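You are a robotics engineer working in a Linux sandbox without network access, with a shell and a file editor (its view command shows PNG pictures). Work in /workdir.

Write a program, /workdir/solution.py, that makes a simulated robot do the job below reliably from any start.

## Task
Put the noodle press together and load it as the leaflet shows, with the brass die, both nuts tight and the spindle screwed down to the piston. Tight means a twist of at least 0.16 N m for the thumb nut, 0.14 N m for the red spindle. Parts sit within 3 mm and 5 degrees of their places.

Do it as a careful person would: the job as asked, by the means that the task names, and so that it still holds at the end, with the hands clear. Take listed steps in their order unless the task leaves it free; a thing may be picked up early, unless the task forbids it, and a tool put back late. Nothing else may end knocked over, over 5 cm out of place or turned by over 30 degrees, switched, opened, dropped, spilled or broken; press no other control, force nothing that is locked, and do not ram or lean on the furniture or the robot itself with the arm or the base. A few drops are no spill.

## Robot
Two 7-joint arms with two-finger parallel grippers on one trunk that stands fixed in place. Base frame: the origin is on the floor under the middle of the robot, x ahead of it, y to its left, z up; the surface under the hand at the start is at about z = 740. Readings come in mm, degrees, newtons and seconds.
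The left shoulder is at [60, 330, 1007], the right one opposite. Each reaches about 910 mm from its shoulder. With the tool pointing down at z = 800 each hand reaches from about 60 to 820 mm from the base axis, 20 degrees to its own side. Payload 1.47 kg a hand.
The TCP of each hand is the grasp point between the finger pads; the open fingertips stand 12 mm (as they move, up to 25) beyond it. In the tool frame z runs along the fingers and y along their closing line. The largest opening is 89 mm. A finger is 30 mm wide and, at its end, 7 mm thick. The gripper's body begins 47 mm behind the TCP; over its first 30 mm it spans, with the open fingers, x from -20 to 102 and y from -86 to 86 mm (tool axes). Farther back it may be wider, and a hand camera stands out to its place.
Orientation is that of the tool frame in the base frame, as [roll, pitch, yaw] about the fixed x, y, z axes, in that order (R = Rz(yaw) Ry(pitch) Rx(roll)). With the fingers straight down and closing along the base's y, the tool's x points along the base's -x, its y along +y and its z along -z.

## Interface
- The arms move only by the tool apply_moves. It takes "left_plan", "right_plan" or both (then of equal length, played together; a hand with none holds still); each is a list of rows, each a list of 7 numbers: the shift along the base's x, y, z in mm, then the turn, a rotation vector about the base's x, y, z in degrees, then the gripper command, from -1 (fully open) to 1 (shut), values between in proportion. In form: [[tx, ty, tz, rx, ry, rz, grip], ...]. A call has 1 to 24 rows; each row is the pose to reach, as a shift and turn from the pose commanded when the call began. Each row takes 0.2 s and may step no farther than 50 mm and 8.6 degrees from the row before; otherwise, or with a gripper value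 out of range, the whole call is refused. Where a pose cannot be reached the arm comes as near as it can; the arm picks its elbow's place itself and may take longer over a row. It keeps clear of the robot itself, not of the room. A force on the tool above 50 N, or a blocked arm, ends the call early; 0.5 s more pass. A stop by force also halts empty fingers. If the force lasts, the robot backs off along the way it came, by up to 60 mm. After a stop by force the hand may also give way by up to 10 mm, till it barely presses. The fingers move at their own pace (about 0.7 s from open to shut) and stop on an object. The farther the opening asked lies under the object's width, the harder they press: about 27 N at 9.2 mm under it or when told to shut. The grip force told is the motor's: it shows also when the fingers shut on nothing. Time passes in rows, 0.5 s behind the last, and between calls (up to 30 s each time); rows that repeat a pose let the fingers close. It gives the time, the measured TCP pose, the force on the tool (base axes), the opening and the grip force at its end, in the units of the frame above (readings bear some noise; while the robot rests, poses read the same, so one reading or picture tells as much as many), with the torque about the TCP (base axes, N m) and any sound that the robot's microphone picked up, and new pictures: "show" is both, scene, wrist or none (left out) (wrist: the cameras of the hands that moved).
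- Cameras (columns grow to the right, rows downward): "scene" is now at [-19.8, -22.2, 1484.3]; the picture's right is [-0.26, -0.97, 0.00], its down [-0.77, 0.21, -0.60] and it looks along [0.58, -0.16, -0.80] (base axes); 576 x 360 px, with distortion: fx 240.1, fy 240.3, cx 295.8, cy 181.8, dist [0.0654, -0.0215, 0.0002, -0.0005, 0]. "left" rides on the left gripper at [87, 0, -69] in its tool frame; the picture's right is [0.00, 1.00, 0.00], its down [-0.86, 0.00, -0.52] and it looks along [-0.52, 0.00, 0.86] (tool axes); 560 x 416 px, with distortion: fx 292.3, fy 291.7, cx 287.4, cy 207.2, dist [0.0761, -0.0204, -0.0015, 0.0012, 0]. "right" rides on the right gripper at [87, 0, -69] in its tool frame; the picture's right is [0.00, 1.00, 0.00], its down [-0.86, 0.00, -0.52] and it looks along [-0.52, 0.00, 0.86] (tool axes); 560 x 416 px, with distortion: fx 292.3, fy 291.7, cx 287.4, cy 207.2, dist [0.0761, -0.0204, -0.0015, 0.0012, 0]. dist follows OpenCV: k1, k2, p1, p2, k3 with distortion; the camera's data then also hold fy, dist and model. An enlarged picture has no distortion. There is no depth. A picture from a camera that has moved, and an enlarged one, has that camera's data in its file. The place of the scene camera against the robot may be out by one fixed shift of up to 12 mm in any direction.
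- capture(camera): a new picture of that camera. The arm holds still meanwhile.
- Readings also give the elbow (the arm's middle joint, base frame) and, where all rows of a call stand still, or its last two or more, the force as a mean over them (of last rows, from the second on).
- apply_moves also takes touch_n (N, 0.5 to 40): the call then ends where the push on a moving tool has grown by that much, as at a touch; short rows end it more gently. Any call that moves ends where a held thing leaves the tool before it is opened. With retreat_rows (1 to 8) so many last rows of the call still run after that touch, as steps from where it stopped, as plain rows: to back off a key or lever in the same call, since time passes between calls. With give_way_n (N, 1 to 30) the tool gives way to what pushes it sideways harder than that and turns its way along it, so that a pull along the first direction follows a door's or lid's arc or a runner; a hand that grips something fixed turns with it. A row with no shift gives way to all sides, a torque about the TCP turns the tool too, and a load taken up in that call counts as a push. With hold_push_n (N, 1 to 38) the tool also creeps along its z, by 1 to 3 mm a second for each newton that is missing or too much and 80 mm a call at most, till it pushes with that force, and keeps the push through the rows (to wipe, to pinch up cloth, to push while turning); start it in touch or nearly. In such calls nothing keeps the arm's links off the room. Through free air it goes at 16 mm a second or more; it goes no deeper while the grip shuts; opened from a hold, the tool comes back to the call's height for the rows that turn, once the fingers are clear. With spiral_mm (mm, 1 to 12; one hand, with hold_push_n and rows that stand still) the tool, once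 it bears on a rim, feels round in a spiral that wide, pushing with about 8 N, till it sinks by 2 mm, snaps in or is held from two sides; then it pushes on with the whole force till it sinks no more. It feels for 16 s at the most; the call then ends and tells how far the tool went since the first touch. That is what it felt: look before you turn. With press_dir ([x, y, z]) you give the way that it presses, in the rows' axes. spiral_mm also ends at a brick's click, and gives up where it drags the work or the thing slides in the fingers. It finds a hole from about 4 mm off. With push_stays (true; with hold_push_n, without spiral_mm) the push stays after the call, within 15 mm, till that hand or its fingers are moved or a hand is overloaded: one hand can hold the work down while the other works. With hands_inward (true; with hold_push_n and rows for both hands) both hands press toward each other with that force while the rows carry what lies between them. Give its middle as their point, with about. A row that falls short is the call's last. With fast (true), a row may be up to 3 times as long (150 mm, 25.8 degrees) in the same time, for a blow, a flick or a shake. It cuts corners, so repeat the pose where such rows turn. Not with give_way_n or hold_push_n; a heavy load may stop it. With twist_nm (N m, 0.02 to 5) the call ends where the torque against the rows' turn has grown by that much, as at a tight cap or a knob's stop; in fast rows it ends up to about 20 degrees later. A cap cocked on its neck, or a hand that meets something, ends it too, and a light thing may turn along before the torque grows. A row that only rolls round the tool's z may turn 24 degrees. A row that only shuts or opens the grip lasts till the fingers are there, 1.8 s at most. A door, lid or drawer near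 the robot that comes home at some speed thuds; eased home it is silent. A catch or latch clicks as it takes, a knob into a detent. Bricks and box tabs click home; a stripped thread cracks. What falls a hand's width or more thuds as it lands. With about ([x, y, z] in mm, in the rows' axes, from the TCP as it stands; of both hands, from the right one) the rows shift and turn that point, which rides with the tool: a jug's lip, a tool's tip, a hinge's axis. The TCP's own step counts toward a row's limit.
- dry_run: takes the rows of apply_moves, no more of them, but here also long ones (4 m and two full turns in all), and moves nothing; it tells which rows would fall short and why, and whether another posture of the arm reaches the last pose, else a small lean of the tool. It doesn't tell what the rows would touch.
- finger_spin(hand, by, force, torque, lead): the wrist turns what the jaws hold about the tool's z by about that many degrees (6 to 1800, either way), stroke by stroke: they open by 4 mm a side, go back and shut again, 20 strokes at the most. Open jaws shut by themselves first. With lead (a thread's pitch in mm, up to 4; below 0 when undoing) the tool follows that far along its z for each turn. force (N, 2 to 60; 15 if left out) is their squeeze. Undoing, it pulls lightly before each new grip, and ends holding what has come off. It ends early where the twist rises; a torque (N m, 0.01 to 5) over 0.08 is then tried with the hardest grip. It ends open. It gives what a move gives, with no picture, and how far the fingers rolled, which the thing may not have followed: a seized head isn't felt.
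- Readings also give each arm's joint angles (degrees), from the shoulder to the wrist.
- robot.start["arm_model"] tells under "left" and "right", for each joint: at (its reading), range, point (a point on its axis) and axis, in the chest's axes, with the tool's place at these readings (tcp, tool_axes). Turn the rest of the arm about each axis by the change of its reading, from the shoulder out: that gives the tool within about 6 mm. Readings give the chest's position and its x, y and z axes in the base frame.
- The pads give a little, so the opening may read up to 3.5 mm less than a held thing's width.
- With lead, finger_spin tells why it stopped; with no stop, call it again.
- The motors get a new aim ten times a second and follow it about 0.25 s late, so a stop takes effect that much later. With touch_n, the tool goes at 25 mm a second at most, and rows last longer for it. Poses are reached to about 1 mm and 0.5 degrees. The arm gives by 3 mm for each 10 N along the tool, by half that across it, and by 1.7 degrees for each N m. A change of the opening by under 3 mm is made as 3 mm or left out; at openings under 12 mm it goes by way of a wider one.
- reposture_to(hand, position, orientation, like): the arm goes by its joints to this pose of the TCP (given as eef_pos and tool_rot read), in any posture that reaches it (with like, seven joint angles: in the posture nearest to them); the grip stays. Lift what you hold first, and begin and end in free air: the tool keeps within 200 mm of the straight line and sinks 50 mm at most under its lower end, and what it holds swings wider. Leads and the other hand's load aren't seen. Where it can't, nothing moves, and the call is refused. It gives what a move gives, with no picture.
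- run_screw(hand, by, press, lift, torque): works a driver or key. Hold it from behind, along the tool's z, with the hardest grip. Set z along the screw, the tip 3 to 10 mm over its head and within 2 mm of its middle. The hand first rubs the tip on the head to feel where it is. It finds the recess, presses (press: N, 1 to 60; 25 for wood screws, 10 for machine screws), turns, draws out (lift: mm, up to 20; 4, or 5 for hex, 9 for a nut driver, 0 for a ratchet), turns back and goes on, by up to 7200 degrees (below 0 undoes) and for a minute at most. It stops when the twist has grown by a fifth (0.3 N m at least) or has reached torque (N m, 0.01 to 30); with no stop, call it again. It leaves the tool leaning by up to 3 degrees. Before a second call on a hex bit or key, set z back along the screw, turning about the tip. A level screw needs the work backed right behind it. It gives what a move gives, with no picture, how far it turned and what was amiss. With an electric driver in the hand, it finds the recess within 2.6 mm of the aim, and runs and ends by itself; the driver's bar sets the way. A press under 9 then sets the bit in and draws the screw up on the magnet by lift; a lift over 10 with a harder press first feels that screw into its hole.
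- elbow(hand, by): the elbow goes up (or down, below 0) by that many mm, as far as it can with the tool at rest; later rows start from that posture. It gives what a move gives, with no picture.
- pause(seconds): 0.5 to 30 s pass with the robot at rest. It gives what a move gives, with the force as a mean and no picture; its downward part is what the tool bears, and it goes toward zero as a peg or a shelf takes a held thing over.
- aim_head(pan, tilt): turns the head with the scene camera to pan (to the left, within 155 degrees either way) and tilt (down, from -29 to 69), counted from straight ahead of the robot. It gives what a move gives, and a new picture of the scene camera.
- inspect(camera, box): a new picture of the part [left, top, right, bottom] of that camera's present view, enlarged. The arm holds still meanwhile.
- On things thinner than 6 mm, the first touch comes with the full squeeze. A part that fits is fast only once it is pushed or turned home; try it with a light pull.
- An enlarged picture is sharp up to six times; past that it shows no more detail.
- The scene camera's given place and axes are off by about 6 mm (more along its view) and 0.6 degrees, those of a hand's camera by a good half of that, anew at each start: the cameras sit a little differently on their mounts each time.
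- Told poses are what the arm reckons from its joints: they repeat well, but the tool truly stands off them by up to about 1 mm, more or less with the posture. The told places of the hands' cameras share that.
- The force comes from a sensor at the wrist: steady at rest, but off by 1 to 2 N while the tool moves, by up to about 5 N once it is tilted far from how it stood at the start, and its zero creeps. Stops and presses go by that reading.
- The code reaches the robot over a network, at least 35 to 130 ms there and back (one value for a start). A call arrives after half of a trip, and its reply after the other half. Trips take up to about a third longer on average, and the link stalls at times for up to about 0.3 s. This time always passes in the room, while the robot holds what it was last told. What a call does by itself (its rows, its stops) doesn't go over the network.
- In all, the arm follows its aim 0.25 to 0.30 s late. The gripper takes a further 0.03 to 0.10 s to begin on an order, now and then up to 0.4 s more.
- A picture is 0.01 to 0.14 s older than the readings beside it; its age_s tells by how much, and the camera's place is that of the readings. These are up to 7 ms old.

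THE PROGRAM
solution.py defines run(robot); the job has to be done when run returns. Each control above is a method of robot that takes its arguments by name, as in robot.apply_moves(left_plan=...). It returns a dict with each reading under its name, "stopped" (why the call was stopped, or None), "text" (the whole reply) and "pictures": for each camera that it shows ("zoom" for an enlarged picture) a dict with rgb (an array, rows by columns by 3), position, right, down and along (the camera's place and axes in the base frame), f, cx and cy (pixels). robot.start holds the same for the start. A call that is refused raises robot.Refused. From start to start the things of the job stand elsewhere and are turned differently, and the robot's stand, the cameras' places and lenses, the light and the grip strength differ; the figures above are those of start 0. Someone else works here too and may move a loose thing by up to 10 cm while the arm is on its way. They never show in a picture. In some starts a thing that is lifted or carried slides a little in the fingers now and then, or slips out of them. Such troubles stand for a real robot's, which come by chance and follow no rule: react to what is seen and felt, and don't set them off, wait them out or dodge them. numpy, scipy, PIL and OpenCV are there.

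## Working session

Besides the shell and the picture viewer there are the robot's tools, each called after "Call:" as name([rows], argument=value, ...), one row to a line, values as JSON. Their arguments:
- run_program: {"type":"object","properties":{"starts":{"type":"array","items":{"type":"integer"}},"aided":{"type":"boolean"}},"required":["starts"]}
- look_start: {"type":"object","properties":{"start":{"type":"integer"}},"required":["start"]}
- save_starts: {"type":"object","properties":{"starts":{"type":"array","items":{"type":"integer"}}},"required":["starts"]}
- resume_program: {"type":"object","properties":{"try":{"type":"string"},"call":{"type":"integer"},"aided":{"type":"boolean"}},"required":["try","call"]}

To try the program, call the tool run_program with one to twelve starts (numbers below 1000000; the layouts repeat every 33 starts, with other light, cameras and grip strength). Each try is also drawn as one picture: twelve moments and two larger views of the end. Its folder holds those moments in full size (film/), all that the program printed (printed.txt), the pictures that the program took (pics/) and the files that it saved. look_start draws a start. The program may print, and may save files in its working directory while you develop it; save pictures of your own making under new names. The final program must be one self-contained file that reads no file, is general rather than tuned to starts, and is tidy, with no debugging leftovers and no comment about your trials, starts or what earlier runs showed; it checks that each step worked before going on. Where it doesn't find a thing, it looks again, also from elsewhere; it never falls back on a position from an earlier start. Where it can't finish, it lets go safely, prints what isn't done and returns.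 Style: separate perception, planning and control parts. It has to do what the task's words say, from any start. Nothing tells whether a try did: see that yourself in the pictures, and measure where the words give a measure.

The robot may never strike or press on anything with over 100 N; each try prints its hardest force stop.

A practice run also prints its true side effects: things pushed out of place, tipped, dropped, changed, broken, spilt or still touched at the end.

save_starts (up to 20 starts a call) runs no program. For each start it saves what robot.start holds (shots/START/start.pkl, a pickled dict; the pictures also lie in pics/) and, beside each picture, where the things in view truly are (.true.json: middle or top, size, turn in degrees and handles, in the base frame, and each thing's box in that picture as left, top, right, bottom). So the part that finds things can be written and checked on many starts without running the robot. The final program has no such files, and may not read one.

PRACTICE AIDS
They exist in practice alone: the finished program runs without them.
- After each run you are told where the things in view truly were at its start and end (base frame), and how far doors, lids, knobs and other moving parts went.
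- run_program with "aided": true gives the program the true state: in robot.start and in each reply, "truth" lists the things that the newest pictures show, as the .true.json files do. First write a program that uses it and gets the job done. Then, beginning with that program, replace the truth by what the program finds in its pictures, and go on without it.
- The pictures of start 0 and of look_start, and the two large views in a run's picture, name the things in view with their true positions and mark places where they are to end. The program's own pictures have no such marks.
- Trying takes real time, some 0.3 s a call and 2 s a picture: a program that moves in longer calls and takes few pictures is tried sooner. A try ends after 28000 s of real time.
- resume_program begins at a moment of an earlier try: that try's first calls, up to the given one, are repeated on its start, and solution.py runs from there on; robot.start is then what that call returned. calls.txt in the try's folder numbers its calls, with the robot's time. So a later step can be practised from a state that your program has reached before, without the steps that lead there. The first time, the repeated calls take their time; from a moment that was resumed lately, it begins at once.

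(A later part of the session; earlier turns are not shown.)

```bash
cd /workdir && ls && ls dev src runs | head -150 && wc -l src/*.py && cat /tmp/s0.txt /tmp/s1.txt | grep -v " ok" | tail -30; ps aux | grep sim.py | head
```

```text
dev
mont.py
pics
runs
shots
solution.py
src
start0
tab.py
dev:
c1.py
c2.py
c3.py
dims.py
e1.py
ed.py
endstate.py
hooks.py
kin.py
layouts.pkl
layouts.py
load.py
loads.py
mk.py
mk.sh
p1.py
rect.py
sheet.py
sim.py
sol_026.py
sol_027.py
t1.py
t2.py
t3.py
t4.py
t5.py
t6.py
t7.py
x1.py
x2.py
x3.py
x4.py
x5.py
x6.py
xlib.py

runs:
002_start1
003_start0
004_start0
005_start0
006_start0
007_start0
008_start0
008_start13
008_start2
008_start5
008_start7
008_start9
009_start1
009_start10
009_start15
009_start17
009_start19
009_start2
009_start3
009_start4
010_start2
011_start2
012_start2
013_start2
014_start2
015_start2
016_start2
017_start2
018_start2
019_start2
020_start2
021_start2
022_start2
023_start2
024_start1
024_start3
024_start4
025_start0
025_start1
025_start3
025_start4
025_start7
025_start8
026_start10
026_start11
026_start12
026_start13
026_start14
026_start15
026_start16
026_start17
026_start18
026_start5
026_start6
026_start9
027_start0
027_start11
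027_start14
027_start17
027_start19
027_start2
027_start34
027_start36
027_start39
027_start4
027_start40
027_start41
028_start14
029_start14
030_start14
031_start14
032_start14
033_start5

src:
0_head.py
1_geometry.py
2_perception.py
3_planning.py
4_control.py
5_job.py
    31 src/0_head.py
   452 src/1_geometry.py
   457 src/2_perception.py
   586 src/3_planning.py
   349 src/4_control.py
   571 src/5_job.py
  2446 total
105 FAIL the cradle doesn't come to lie well cpu 75 t 645 wind 0 over 0 {"the cradle doesn't come to lie well": 10} ('stand', array([745., -58.]), 88, [('cradle', array([590.,  80.]), 120)])
113 FAIL the cradle doesn't come to lie well cpu 111 t 649 wind 0 over 0 {"the cradle doesn't come to lie well": 10} ('stand', array([725., -23.]), 85, [('cradle', array([ 530., -220.]), 0)])
121 FAIL the cradle doesn't come to lie well cpu 89 t 626 wind 0 over 0 {"the cradle doesn't come to lie well": 10} ('stand', array([745., -58.]), 88, [('cradle', array([ 560., -280.]), 0)])
220 FAIL no hand can bring the cross bar to its place cpu 42 t 165 wind 1 over 0 {'no hand can bring the cross bar to its place': 10} ('stand', array([627., 129.]), 34, [('cross bar', array([781., -73.]), -66)])
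agent     3548  0.0  0.0   4320  2656 ?        S    23:13   0:00 grep sim.py
```

```bash
cd /workdir && cat src/0_head.py src/1_geometry.py src/2_perception.py
```

```text
"""Puts the rice noodle press together and loads it, in the order of its leaflet.

The file has five parts:
  geometry    frames, and models of the parts, the gripper and the room
  perception  finds the parts in pictures by laying their models over the edges seen
  planning    postures, clearances, grasps and routes
  control     arm motions, guarded descents, gripping and screwing
  the job     the leaflet's steps, each with its check and its remedies

Lengths are in mm, angles in degrees, poses are 4 x 4 matrices in the base frame.
"""
import collections
import contextlib
import functools
import itertools
import math

import cv2
import numpy as np
from numpy.lib.stride_tricks import sliding_window_view
from scipy.spatial.distance import cdist
from scipy.spatial.transform import Rotation


class Trouble(Exception):
    """A step didn't work; the text says what was seen or felt. If it is final, another try won't help."""

    def __init__(self, text, final=False):
        super().__init__(text)
        self.final = final


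# ======================================================================================
# Geometry
# ======================================================================================

TABLE_Z = 740.0
X, Y, Z = np.eye(3)


def unit(v):
    v = np.asarray(v, float)
    return v / np.maximum(np.linalg.norm(v, axis=-1, keepdims=True), 1e-12)


def length(v):
    return float(np.linalg.norm(v))


def dot(a, b):
    return (a * b).sum(-1)


def wrap(degrees):
    return (degrees + 180.0) % 360.0 - 180.0


def bearing(v):
    return math.degrees(math.atan2(v[1], v[0]))


def angle_between(a, b):
    return math.degrees(math.acos(np.clip(unit(a) @ unit(b), -1.0, 1.0)))


def rotation(vector):
    """The matrix of a rotation vector given in degrees."""
    return cv2.Rodrigues(np.radians(np.asarray(vector, float)))[0]


def rotation_vector(matrix):
    return Rotation.from_matrix(matrix).as_rotvec(degrees=True)


def pose(place=(0, 0, 0), axes=None):
    frame = np.eye(4)
    frame[:3, 3] = place
    if axes is not None:
        frame[:3, :3] = axes
    return frame


def turn(vector):
    return pose(axes=rotation(vector))


def inverse(frame):
    return pose(-frame[:3, :3].T @ frame[:3, 3], frame[:3, :3].T)


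def carry(frame, points):
    """Points given in a frame, or in each of an array of frames, in the parent's axes."""
    turned = np.asarray(points, float) @ np.swapaxes(frame[..., :3, :3], -1, -2)
    return turned + (frame[:3, 3] if frame.ndim == 2 else frame[..., None, :3, 3])


def shifted(frame, shift):
    return pose(shift) @ frame


def backed(tool, way):
    """A tool's pose after it has drawn back along its own axis."""
    return tool @ pose(Z * -way)


def turned_about(frame, point, vector):
    """The frame after a turn about a point, both given in the parent's axes."""
    return pose(point) @ turn(vector) @ pose(-np.asarray(point, float)) @ frame


def swing(start, end):
    """The shortest rotation vector that takes one direction to another."""
    return unit(np.cross(start, end)) * angle_between(start, end)


def lean(frame):
    return angle_between(frame[:3, 2], Z)


def circle(radius, centre=(0.0, 0.0), count=72):
    angles = np.linspace(0, 2 * np.pi, count, endpoint=False)
    return np.stack([np.cos(angles), np.sin(angles)], 1) * np.reshape(radius, (-1, 1)) + centre


def rounded_box(half_x, half_y, radius):
    corners = []
    for quarter, signs in enumerate([(1, 1), (-1, 1), (-1, -1), (1, -1)]):
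        angles = np.radians(90 * quarter + np.linspace(0, 90, 6))
        centre = np.multiply(signs, (half_x - radius, half_y - radius))
        corners.append(centre + radius * np.stack([np.cos(angles), np.sin(angles)], 1))
    return np.vstack(corners)


class Section:
    """Tabulated signed distance to a flat figure."""

    def __init__(self, outline, holes=(), step=0.25):
        outline = np.asarray(outline, float)
        self.step = step
        self.low, self.high = outline.min(0) - 25.0, outline.max(0) + 25.0
        size = np.ceil((self.high - self.low) / step).astype(int) + 1
        mask = np.zeros(size[::-1], np.uint8)
        for figure, value in [(outline, 1)] + [(hole, 0) for hole in holes]:
            cv2.fillPoly(mask, [np.round((figure - self.low) / step * 16).astype(np.int32)], value, shift=4)
        outside, inside = (cv2.distanceTransform(m, cv2.DIST_L2, 5) for m in (1 - mask, mask))
        self.table = (outside - inside) * step

    def distance(self, u, v):
        near_u, near_v = np.clip(u, self.low[0], self.high[0]), np.clip(v, self.low[1], self.high[1])
        inner = self.table[((near_v - self.low[1]) / self.step + 0.5).astype(int),
                           ((near_u - self.low[0]) / self.step + 0.5).astype(int)]
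        return inner + 0.8 * np.hypot(u - near_u, v - near_v)


def lathed(profile, x=0.0):
    """Distance function of a solid of revolution; its (radius, height) profile starts and ends on the axis."""
    profile = np.asarray(profile, float)
    section = Section(np.vstack([profile, profile[::-1] * (-1, 1)]))
    return lambda p: section.distance(np.hypot(p[..., 0] - x, p[..., 1]), p[..., 2])


def tube(inner, outer, low, high):
    section = Section([(inner, low), (outer, low), (outer, high), (inner, high)])
    return lambda p: section.distance(np.hypot(p[..., 0], p[..., 1]), p[..., 2])


def slab(outline, low, high, holes=(), step=0.25):
    section = Section(outline, holes, step)

    def distance(p):
        side = section.distance(p[..., 0], p[..., 1])
        face = np.maximum(low - p[..., 2], p[..., 2] - high)
        return np.hypot(np.maximum(side, 0), np.maximum(face, 0)) + np.minimum(np.maximum(side, face), 0)
    return distance


def block(low, high):
    middle, half = np.add(low, high) / 2, np.abs(np.subtract(high, low)) / 2

    def distance(p):
        beyond = np.abs(p - middle) - half
        return np.linalg.norm(np.maximum(beyond, 0), axis=-1) + np.minimum(beyond.max(-1), 0)
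    return distance


def loop(outline, height, weight=1.0, spacing=2.5):
    """A closed level edge, as rows of point, tangent and the weight it has in a fit."""
    closed = np.vstack([outline, outline[:1]])
    run = np.concatenate([[0], np.cumsum(np.linalg.norm(np.diff(closed, axis=0), axis=1))])
    at = np.linspace(0, run[-1], max(20, int(run[-1] / spacing)), endpoint=False)

    def point(s):
        return np.stack([np.interp(s % run[-1], run, closed[:, 0]), np.interp(s % run[-1], run, closed[:, 1]),
                         np.full(len(s), float(height))], 1)
    return np.hstack([point(at), unit(point(at + 0.4) - point(at - 0.4)), np.full((len(at), 1), weight)])


def ring(radius, height, weight=1.0, x=0.0):
    return loop(circle(radius, (x, 0.0), 180), height, weight)


def patch(outline, height):
    return np.hstack([outline, np.full((len(outline), 1), float(height))])


class Shape:
    """A rigid thing in its own frame: z is up and its foot is at z = 0 when it stands as in the press.

    edges: its sharp edges; shafts: (x, radius, low, high, weight) of upright cylinders, which show an outline;
    spots: points on its faces that show its colour; period: the turn about z after which it looks the same;
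    tilts: the turns about its x axis with which it may rest on the table, the usual one first;
    squash: the factor by which its shafts are narrowed along y.
    """

    def __init__(self, name, solids, edges, shafts=(), spots=(), colour=None, period=0, tilts=(0,), squash=1.0):
        self.name, self.solids, self.shafts, self.colour = name, solids, shafts, colour
        self.period, self.tilts, self.squash = period, tilts, squash
        self.edges = np.vstack(edges)
        self.spots = np.vstack(spots)
        hoops = [patch(circle(radius, (x, 0), 12), z) for x, radius, low, high, _ in shafts
                 for z in np.linspace(low, high, 2 + int((high - low) / 12))]
        self.skin = np.vstack([self.edges[::2, :3]] + hoops)
        self.height = self.skin[:, 2].max()
        self.middle = np.array([0.0, 0.0, self.height / 2])
        self.radius = np.linalg.norm(self.skin - self.middle, axis=1).max()
        self._contours = {}

    def resting(self, tilt, yaw=0.0, place=(0.0, 0.0), roll=0.0):
        """Its frame when it rests on the table with its middle over a place."""
        frame = pose(axes=rotation(Z * yaw) @ rotation(X * tilt) @ rotation(Z * roll))
        height = TABLE_Z - (carry(frame, self.skin)[:, 2].min() if tilt else 0.0)
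        return shifted(frame, np.append(np.subtract(place, carry(frame, self.middle)[:2]), height))

    def yaws(self, tilt, step):
        """The turns about the vertical in which it looks different."""
        span = 360 if tilt % 180 else self.period
        return np.linspace(0, span, max(1, round(span / step)), endpoint=False)

    def distance(self, points):
        return np.min([solid(points) for solid in self.solids], axis=0)

    def contour(self, eye):
        """All edges and outlines for an eye at this place, hidden ones included."""
        rows = [self.edges]
        for x, radius, low, high, weight in self.shafts:
            heights = np.arange(low + 1.0, high - 0.5, 2.5)
            towards = (eye[0] - x, eye[1] / self.squash)
            spread = math.acos(min(1.0, radius / max(length(towards), 1e-6)))
            for side in (-spread, spread):
                angle = math.atan2(towards[1], towards[0]) + side
                rows.append([(x + radius * math.cos(angle), self.squash * radius * math.sin(angle), z, 0, 0, 1, weight)
                             for z in heights])
        return np.vstack(rows)

    def seen_from(self, direction):
        """The visible contour and colour spots for a far eye, kept per direction."""
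        key = tuple(np.round(unit(direction) * 5))
        if key not in self._contours:
            eye = self.middle + 8 * max(self.radius, 100) * unit(key)
            contour = self.contour(eye)
            self._contours[key] = (contour[in_sight(contour[:, :3], eye, self.distance)],
                                   self.spots[in_sight(self.spots, eye, self.distance)])
        return self._contours[key]


def in_sight(points, eye, distance):
    """Which points an eye sees past the solids of a distance function."""
    rays = unit(eye - points)
    far = np.minimum(np.linalg.norm(eye - points, axis=1) - 20.0, 320.0)
    run, free = np.full(len(points), 0.8), np.ones(len(points), bool)
    live = np.arange(len(points))
    for count in range(60):
        gap = distance(points[live] + rays[live] * run[live, None])
        free[live[gap < -0.45]] = False
        run[live] += np.maximum(gap, 0.7 + 0.04 * count)
        live = live[free[live] & (run[live] < far[live])]
        if not len(live):
            break
    return free


class Thing:
    """A shape at a pose."""

    def __init__(self, shape, frame, score=0.0):
        self.shape, self.frame, self.score = shape, frame, score

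    @property
    def centre(self):
        return carry(self.frame, self.shape.middle)

    @property
    def skin(self):
        return carry(self.frame, self.shape.skin)

    @property
    def lies_on_table(self):
        return self.skin[:, 2].min() < TABLE_Z + 8.0

    def distance(self, points):
        return self.shape.distance((points - self.frame[:3, 3]) @ self.frame[:3, :3])


def move_together(things, frame):
    """Moves the first of some things to a frame, and the others with it."""
    motion = frame @ np.linalg.inv(things[0].frame)
    motion = pose(motion[:3, 3], rotation(rotation_vector(motion[:3, :3])))
    for thing in things:
        thing.frame = motion @ thing.frame


POST_X, POST_TOP = 80.0, 215.0


def model_stand():
    base = rounded_box(110, 60, 6)
    post = [(0, 20), (9, 20), (9, 76), (6, 76), (6, 186), (5, 188), (4, 188), (4, 213.7), (3, POST_TOP), (0, POST_TOP)]
    edges = [loop(base, 27.5, 0.6), loop(base, 0.3, 0.15), ring(28.7, 26.4, 0.4)]
    solids, shafts = [slab(base, 0, 24), slab(base, 24, 28, [circle(28)])], []
    for x in (-POST_X, POST_X):
        solids.append(lathed(post, x))
        edges += [ring(9, 76, 0.5, x), ring(6, 186.6, 1.5, x), ring(4, 213.9, 1.0, x), ring(3, POST_TOP, 1.0, x)]
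        shafts += [(x, 9, 34, 76, 0.5), (x, 6, 78, 186, 0.7), (x, 4, 190, 213, 2.0)]
    spots = patch(np.array(list(itertools.product((-100, -55, 55, 100), (-45, -22, 22, 45)))), 28)
    return Shape("stand", solids, edges, shafts, [spots], "grey", 180)


def model_dish():
    profile = [(0, 0), (27, 0), (27, 6), (38, 15), (43.6, 26), (45, 37), (44, 37.4), (41.7, 37.1), (40.5, 27), (35, 17), (24, 9), (0, 8)]
    edges = [ring(44.9, 37.3), ring(41.7, 37.3), ring(43.9, 26, 0.1), ring(38, 15, 0.05), ring(27, 0, 0.1)]
    return Shape("dish", [lathed(profile)], edges, (), [patch(circle(r, count=8), z) for r, z in ((12, 9), (24, 10), (35, 18))],
                 "cream", tilts=(0, 180))


def model_cradle():
    half = np.array([(97.7, -12), (97.7, 12), (96.4, 16), (92.8, 18.4), (25, 37.6), (-25, 37.6), (-92.8, 18.4), (-96.4, 16)])
    outline = np.vstack([half, -half])
    holes = [circle(23.5)] + [circle(6.6, (x, 0)) for x in (-POST_X, POST_X)]
    edges = [loop(outline, 16, 0.6), loop(outline, 0, 0.3), ring(23.8, 15.2), ring(23.7, 0.3, 0.4)]
    edges += [ring(6.5, 15.5, 1.5, x) for x in (-POST_X, POST_X)]
    spots = patch(np.array(list(itertools.product((-60, -40, 40, 60), (-15, 0, 15)))), 16)
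    return Shape("cradle", [slab(outline, 0, 16, holes)], edges, (), [spots], "wood", 180)


def model_die(name, colour):
    profile = [(0, 0), (22.9, 0), (22.9, 8), (28.5, 8), (28.5, 19.1), (27.6, 20), (26.2, 20), (24.6, 18), (24.6, 12), (0, 12)]
    edges = [ring(28.35, 19.1), ring(25.85, 19.8, 0.6), ring(24.5, 18, 0.6), ring(24.55, 12.3, 0.4), ring(28.35, 8, 0.4), ring(22.9, 0, 0.2)]
    spots = [patch(circle(r, count=8), z) for r, z in ((9, 12), (20, 12), (27.5, 20), (14, 0))]
    return Shape(name, [lathed(profile)], edges, [(0, 28.5, 8, 20, 0.4)], spots, colour, tilts=(0, 180))


def model_barrel():
    edges = [ring(24, 69.5, 0.5), ring(21.9, 69.4), ring(24, 0.3, 0.4), ring(21.7, 0.3, 0.3)]
    spots = [patch(circle(22.8, count=12), z) for z in (0, 70)]
    return Shape("barrel", [tube(21.6, 24, 0, 70)], edges, [(0, 24, 0, 70, 0.4)], spots, "steel", tilts=(0, 90))


def model_dough(squash=1.0):
    """The dough; a grip narrows it along y."""
    profile = [(0, 0), (17.5, 0), (19.4, 2.5), (19.4, 50.5), (17.5, 53), (0, 53)]
    solid = lathed(profile)
    edges = [loop(circle(radius) * (1, squash), z, weight) for radius, z, weight in ((19.3, 2.0, 1.5), (18.8, 51.8, 1.0))]
    spots = [patch(circle(10, count=6), z) for z in (0, 53)] + [patch(circle(19.5, count=8), z) for z in (18, 38)]
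    return Shape("dough", [lambda p: solid(p / (1, squash, 1))], edges, [(0, 19.7, 3, 50, 1.0)], spots, "cream",
                 tilts=(0, 90), squash=squash)


def model_piston():
    profile = [(0, 0), (19.5, 0), (20.8, 1.5), (20.8, 15.3), (19.5, 17), (9, 17), (9, 34), (0, 34)]
< truncated lines 370-681 >
...umbers = trials[merits.argmax()]
        merits[np.abs((trials - numbers) @ rough.slope.T).mean(1) < reach / 14] = -1
        for widths in np.geomspace(max(reach / 8, fine), fine, 4).reshape(2, 2):
            near = Evidence(sightings, poses_of, numbers, spread, 3 * widths[0])
            numbers = near.settle(numbers[None], widths)[0] if near.enough else numbers
        results.append((numbers, float(near.support(numbers)) if near.enough else 0.0))
    return max(results, key=lambda result: result[1] - doubt(result[0]))


def fit_thing(views, thing, spread, hidden_by=None, axes=None, riders=(), **effort):
    """Refines a thing's pose; spread: expected shifts along and turns about the given axes (the base's by default).

    riders: things that sit on it and move with it.
    """
    axes = np.eye(3) if axes is None else axes
    spread = np.asarray(spread, float)
    free, centre = np.flatnonzero(spread), thing.centre
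    pairs = list(itertools.product(views, [thing, *riders]))

    def motion_of(numbers):
        change = np.zeros(6)
        change[free] = numbers
        return shifted(turned_about(np.eye(4), centre, axes @ change[3:]), axes @ change[:3])

    def poses_of(numbers):
        motion = motion_of(numbers)
        return [inverse(view.camera) @ motion @ each.frame for view, each in pairs]
    numbers, support = fit_edges([(view, each.shape, hidden_by and hidden_by(each)) for view, each in pairs],
                                 poses_of, spread[free], **effort)
    return Thing(thing.shape, motion_of(numbers) @ thing.frame, support)


def best_fit(views, shape, frames, *arguments, **effort):
    """The best of the fits that start from some frames; the lobes of the spindle's knob are tried in several turns."""
    rolls = (0, 15, 30, 45) if shape is SPINDLE else (0,)
    return max((fit_thing(views, Thing(shape, frame @ turn(Z * roll)), *arguments, **effort) for frame in frames for roll in rolls),
               key=lambda thing: thing.score)


def slid_guesses(view, held, tool, count):
    """The likeliest frames of a thing that may have slid far between the pads and swung about their closing line."""
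    shape, axes = held.shape, tool[:3, :3]
    field = view.edge_field(1.4 * view.f / length(held.centre - view.eye))
    shifts = np.array([(x, 0, z) for x in np.arange(-30, 31, 2.5) for z in np.arange(-15, 56, 2.5)]) @ axes.T
    guesses = []
    for angle in range(-90, 91, 6):
        frame = turned_about(held.frame, carry(tool, Z * 12.0), axes[:, 1] * angle)
        eye = carry(inverse(shifted(frame, 15 * axes[:, 2])), view.eye)
        contour = thinned(shape.contour(eye), 150)
        contour = contour[in_sight(contour[:, :3], eye, shape.distance)]
        pixels, ahead = (view.project(carry(frame, contour[:, :3] + way * contour[:, 3:6]) + shifts[:, None]) for way in (0, 0.5))
        scores = (dot(sample(field, pixels), doubled(unit(ahead - pixels))) * view.holds(pixels)).mean(1)
        guesses.append((scores.max(), shifted(frame, shifts[scores.argmax()])))
    return [frame for _, frame in sorted(guesses, key=lambda guess: -guess[0])[:count]]


def fit_held(view, held, tool, hidden_by):
    """Refines the pose of a thing between the pads; it stays near the one known unless another fits clearly better."""
    spread = (2.5, 1.5, 3, 4, 5, 4) if held.shape is SPINDLE else (2.5, 0.8, 3, 1.2, 4, 1.2)
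    near, far = (best_fit([view], held.shape, frames, spread, hidden_by, tool[:3, :3], reach=9.0)
                 for frames in ([held.frame], slid_guesses(view, held, tool, 2)))
    return far if far.score > near.score + 0.1 else near


def calibrate(views, guesses, stand_spread, error_spread, hiders=None):
    """The error of a camera's told pose, and the stand's pose, from views of the stand and guesses of its frame."""
    def error_of(numbers):
        return pose(numbers[3:6], rotation(numbers[6:]))

    def from_guess(guess):
        def frame_of(numbers):
            return shifted(guess @ turn(Z * numbers[2]), (numbers[0], numbers[1], 0))
        numbers, support = fit_edges([(view, STAND, hidden_by) for view, hidden_by in zip(views, hiders or [None] * len(views))],
                                     lambda n: [inverse(view.camera @ error_of(n)) @ frame_of(n) for view in views],
                                     (*stand_spread, *error_spread), 16.0, 0.25, 120)
        return error_of(numbers), Thing(STAND, frame_of(numbers), support)
    return max(map(from_guess, guesses), key=lambda result: result[1].score)


def hider(things, fingers=None):
    """For any thing, the distance function of all else that may stand before it."""
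    def before(target):
        solids = [thing.distance for thing in things if thing is not target and thing.shape is not DISH
                  and length((thing.centre - target.centre)[:2]) < thing.shape.radius + target.shape.radius + 90]
        solids += [fingers] if fingers else []
        return (lambda points: np.min([solid(points) for solid in solids], axis=0)) if solids else None
    return before


# --- searching the table ---------------------------------------------------------------------

# Middle and spread of each colour's hues.
COLOURS = {
    "teak": ((0.0, 0.0, 0.0), (0.09, 0.12, 0.7)),
    "grey": ((-0.35, 0.36, 0.07), (0.08, 0.10, 0.35)),
    "cream": ((-0.32, 0.31, 0.75), (0.09, 0.12, 0.40)),
    "paper": ((-0.32, 0.33, 0.9), (0.09, 0.12, 0.35)),
    "wood": ((0.08, -0.11, 0.15), (0.07, 0.09, 0.35)),
    "pine": ((-0.16, 0.02, 0.5), (0.07, 0.12, 0.40)),
    "brass": ((-0.03, -0.62, -0.2), (0.16, 0.28, 0.60)),
    "steel": ((-0.28, 0.30, 0.2), (0.11, 0.14, 0.55)),
    "black": ((-0.34, 0.42, -0.55), (0.11, 0.13, 0.30)),
    "red": ((0.82, 0.18, -0.55), (0.28, 0.22, 0.70)),
}


def likeness(hues, colour):
    middle, spread = np.float32(COLOURS[colour])
    return np.exp(-0.5 * (((hues - middle) / spread) ** 2).sum(-1))


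def colour_match(view, thing):
    """How well the faces of a thing that are in sight show its colour, from 0 to 1."""
    spots = thing.shape.seen_from(carry(inverse(thing.frame), view.eye) - thing.shape.middle)[1]
    pixels = view.project(carry(thing.frame, spots))
    pixels = pixels[view.holds(pixels)]
    return float(likeness(sample(view.hues(), pixels), thing.shape.colour).mean()) if len(pixels) else 0.0


class Scan:
    """Slides a shape over a rectangle of the table and scores its contour and colour at each place and turn."""

    PATCH = 240.0

    def __init__(self, view, shape, low, high):
        self.view, self.shape = view, shape
        self.cell = cell = float(np.clip(shape.radius / 22, 2.0, 10.0))
        span = np.subtract(high, low)
        self.patches = np.ceil(span / self.PATCH).astype(int)
        self.side = np.ceil(span / self.patches / cell).astype(int)
        self.margin = int(shape.radius / cell) + 3
        self.origin = np.subtract(low, self.margin * cell)
        pixel = length(np.append(np.add(low, high) / 2, TABLE_Z) - view.eye) / view.f
        blur = max(0.6 * cell / pixel, 0.5)
        self.field = np.dstack([view.edge_field(blur), cv2.GaussianBlur(likeness(view.hues(), shape.colour), (0, 0), blur)])
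        self.levels = {}

    def _level(self, level):
        """Edge directions (as doubled angles) and colour on a level plane, cut into all windows of a patch's size."""
        if level not in self.levels:
            view, cell = self.view, self.cell
            plane = np.array([[cell, 0, self.origin[0]], [0, cell, self.origin[1]], [0, 0, TABLE_Z + level * cell], [0, 0, 1]])
            lens = np.array([[view.f, 0, view.centre[0]], [0, view.f, view.centre[1]], [0, 0, 1]])
            size = self.patches * self.side + 2 * self.margin
            flat = cv2.warpPerspective(self.field, lens @ inverse(view.camera)[:3] @ plane, tuple(size),
                                       flags=cv2.INTER_LINEAR | cv2.WARP_INVERSE_MAP)
            self.levels[level] = sliding_window_view(np.ascontiguousarray(flat.transpose(2, 1, 0)), tuple(self.side), (1, 2))
        return self.levels[level]

    def _scores(self, frame, corner, centre):
        """The scores over the patch at a corner cell, for the shape at a frame over the patch's centre."""
        contour, spots = self.shape.seen_from(carry(inverse(frame), self.view.eye) - self.shape.middle)
        contour = thinned(contour, 48)
        points = carry(frame, np.vstack([contour[:, :3], spots]))
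        along = unit(self.view.project(carry(frame, contour[:, :3] + contour[:, 3:6])) - self.view.project(points[:48]))
        weights = np.zeros((len(points), 3), np.float32)
        weights[:48, :2] = doubled(along) / 48
        weights[48:, 2] = 0.6 / max(len(spots), 1)
        levels = np.round((points[:, 2] - TABLE_Z) / self.cell).astype(int)
        flat = self.view.on_plane(self.view.project(points), (TABLE_Z + levels * self.cell)[:, None])
        cells = np.clip(np.round((flat[:, :2] - centre) / self.cell).astype(int), -self.margin, self.margin) + corner
        scores = np.zeros(self.side, np.float32)
        for level in np.unique(levels):
            mine = levels == level
            scores += np.tensordot(weights[mine].T, self._level(level)[:, cells[mine, 0], cells[mine, 1]], 2)
        return scores

    def candidates(self, tilt, count, yaws=None):
        """The best places and turns for the shape resting at a tilt."""
        shape = self.shape
        yaws = shape.yaws(tilt, math.degrees(1.7 * self.cell / shape.radius)) if yaws is None else yaws
        turns = list(itertools.product(yaws, (0, 20, 40) if shape is SPINDLE and tilt % 180 else (0,)))
        best = np.zeros(self.patches * self.side, np.float32)
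        best_turn = np.zeros(best.shape, int)
        for index in itertools.product(*map(range, self.patches)):
            first = np.multiply(index, self.side)
            area = tuple(slice(a, a + n) for a, n in zip(first, self.side))
            centre = self.origin + (first + self.margin + self.side / 2) * self.cell
            if carry(inverse(self.view.camera), np.append(centre, TABLE_Z))[2] > 20:
                scores = np.array([self._scores(shape.resting(tilt, yaw, centre, roll), first + self.margin, centre) for yaw, roll in turns])
                best[area], best_turn[area] = scores.max(0), scores.argmax(0)
        found = []
        for _ in range(count):
            cell = np.array(np.unravel_index(best.argmax(), best.shape))
            place, (yaw, roll) = self.origin + (cell + self.margin) * self.cell, turns[best_turn[tuple(cell)]]
            found.append(Thing(shape, shape.resting(tilt, yaw, place, roll), float(best.max())))
            cv2.circle(best, tuple(map(int, cell[::-1])), int(0.6 * shape.radius / self.cell), 0, -1)
        return found


def refine(view, guess, others, fingers=None, slack=0.7):
    """Fits a thing that rests on the table or leans on the board; slack is the doubt in the table's height."""
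    shape, hidden_by = guess.shape, hider(others, fingers)
    if shape is SPINDLE:
        return best_fit([view], shape, [guess.frame], (4, 4, slack + 0.5, 1.5, 1.5, 4), hidden_by)
    yaw = 4.0 if shape.period or 10 < lean(guess.frame) < 170 else 0.0
    flat = fit_thing([view], guess, (4, 4, slack, 0, 0, yaw), hidden_by)
    if shape is DOUGH or any(other.shape is BOARD and other.distance(guess.skin).min() < 3 for other in others):
        leaning = fit_thing([view], guess, (4, 4, 3, 6, 6, yaw), hidden_by)
        return leaning if leaning.score > flat.score + 0.05 else flat
    return flat


def clashes(thing, others):
    """Whether a thing would take up the room of another."""
    return any(min(other.distance(thing.skin).min(), thing.distance(other.skin).min()) < -3.0
               or other.shape is thing.shape and length(other.centre - thing.centre) < 15
               for other in others if BOARD not in (other.shape, thing.shape) or other.shape is thing.shape)


def search(view, shape, low, high, others, tilts=None, count=3, fingers=None, slack=0.7, least=0.33):
    """Things of a shape that a picture shows in a rectangle of the table, the surest first."""
    scan, found = Scan(view, shape, low, high), []
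    screens = [other for other in others if other.shape is LEAFLET]
    for tilt in tilts or shape.tilts[:1]:
        for guess in scan.candidates(tilt, count):
            if guess.score > 0.45 and all(in_sight(guess.centre[None], view.eye, screen.distance)[0] for screen in screens):
                thing = refine(view, guess, others, fingers, slack)
                thing.colour = colour_match(view, thing)
                thing.rank = guess.score + thing.score + 0.12 * (tilt == shape.tilts[0])
                if thing.score > least and not clashes(thing, others):
                    found.append(thing)
    return sorted(found, key=lambda thing: -thing.rank)


def find_room(view):
    """The table with its walls and the leaflet, in a wide picture of the head camera."""
    table = Scan(view, TABLE, (450, -480), (920, 240)).candidates(0, 1, np.arange(-27, 27.1, 1.5))[0]
    table = fit_thing([view], table, (15, 15, 4, 0, 0, 2), reach=30.0, fine=4.0)
    leaflets = Scan(view, LEAFLET, (520, -400), (1000, 800)).candidates(0, 3, np.arange(-40, 40.1, 3))
    leaflets = [each for each in leaflets if each.score > 0.85 and carry(inverse(table.frame), each.centre)[1] < 740]
    return table, [fit_thing([view], each, (15, 15, 4, 0, 0, 3), reach=30.0, fine=4.0) for each in leaflets[:1]]


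ON_TABLE = [STAND, DISH, CRADLE, DIE, STEEL_DIE, BARREL, DOUGH, PISTON, BAR, NUT, NUT, SPINDLE, REST, BOARD]
WORK_AREA = (220.0, -700.0), (960.0, 720.0)


def find_missing(view, scene):
    """The things on the table that the scene doesn't hold yet; of two that claim one place, the surer gets it."""
    missing = collections.Counter(ON_TABLE) - collections.Counter(thing.shape for thing in scene.things)
    claims = [thing for shape, count in missing.items()
              for thing in search(view, shape, *WORK_AREA, scene.things, count=count + 2, slack=1)]
    found = []
    for thing in sorted(claims, key=lambda thing: -thing.rank):
        if (missing[thing.shape] and thing.rank + thing.colour > 1.7 and thing.colour > 0.15 and scene.on_table(thing.centre[None])
                and not clashes(thing, found)):
            missing[thing.shape] -= 1
            found.append(thing)
            trace("   found", thing.shape.name, thing.centre, round(lean(thing.frame)), thing.score, thing.rank, thing.colour)
    return found


def suspects(view, shape, area, scene, fingers, count):
    """Places in a rectangle of the table that deserve a closer look for a shape, however it may lie."""
    found = []
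    for thing in search(view, shape, *area, scene.things, shape.tilts, 3, fingers, slack=1, least=0.25):
        if scene.on_table(thing.centre[None]) and all(length(other.centre - thing.centre) > 20 for other in found):
            found.append(thing)
    return found[:count]
```

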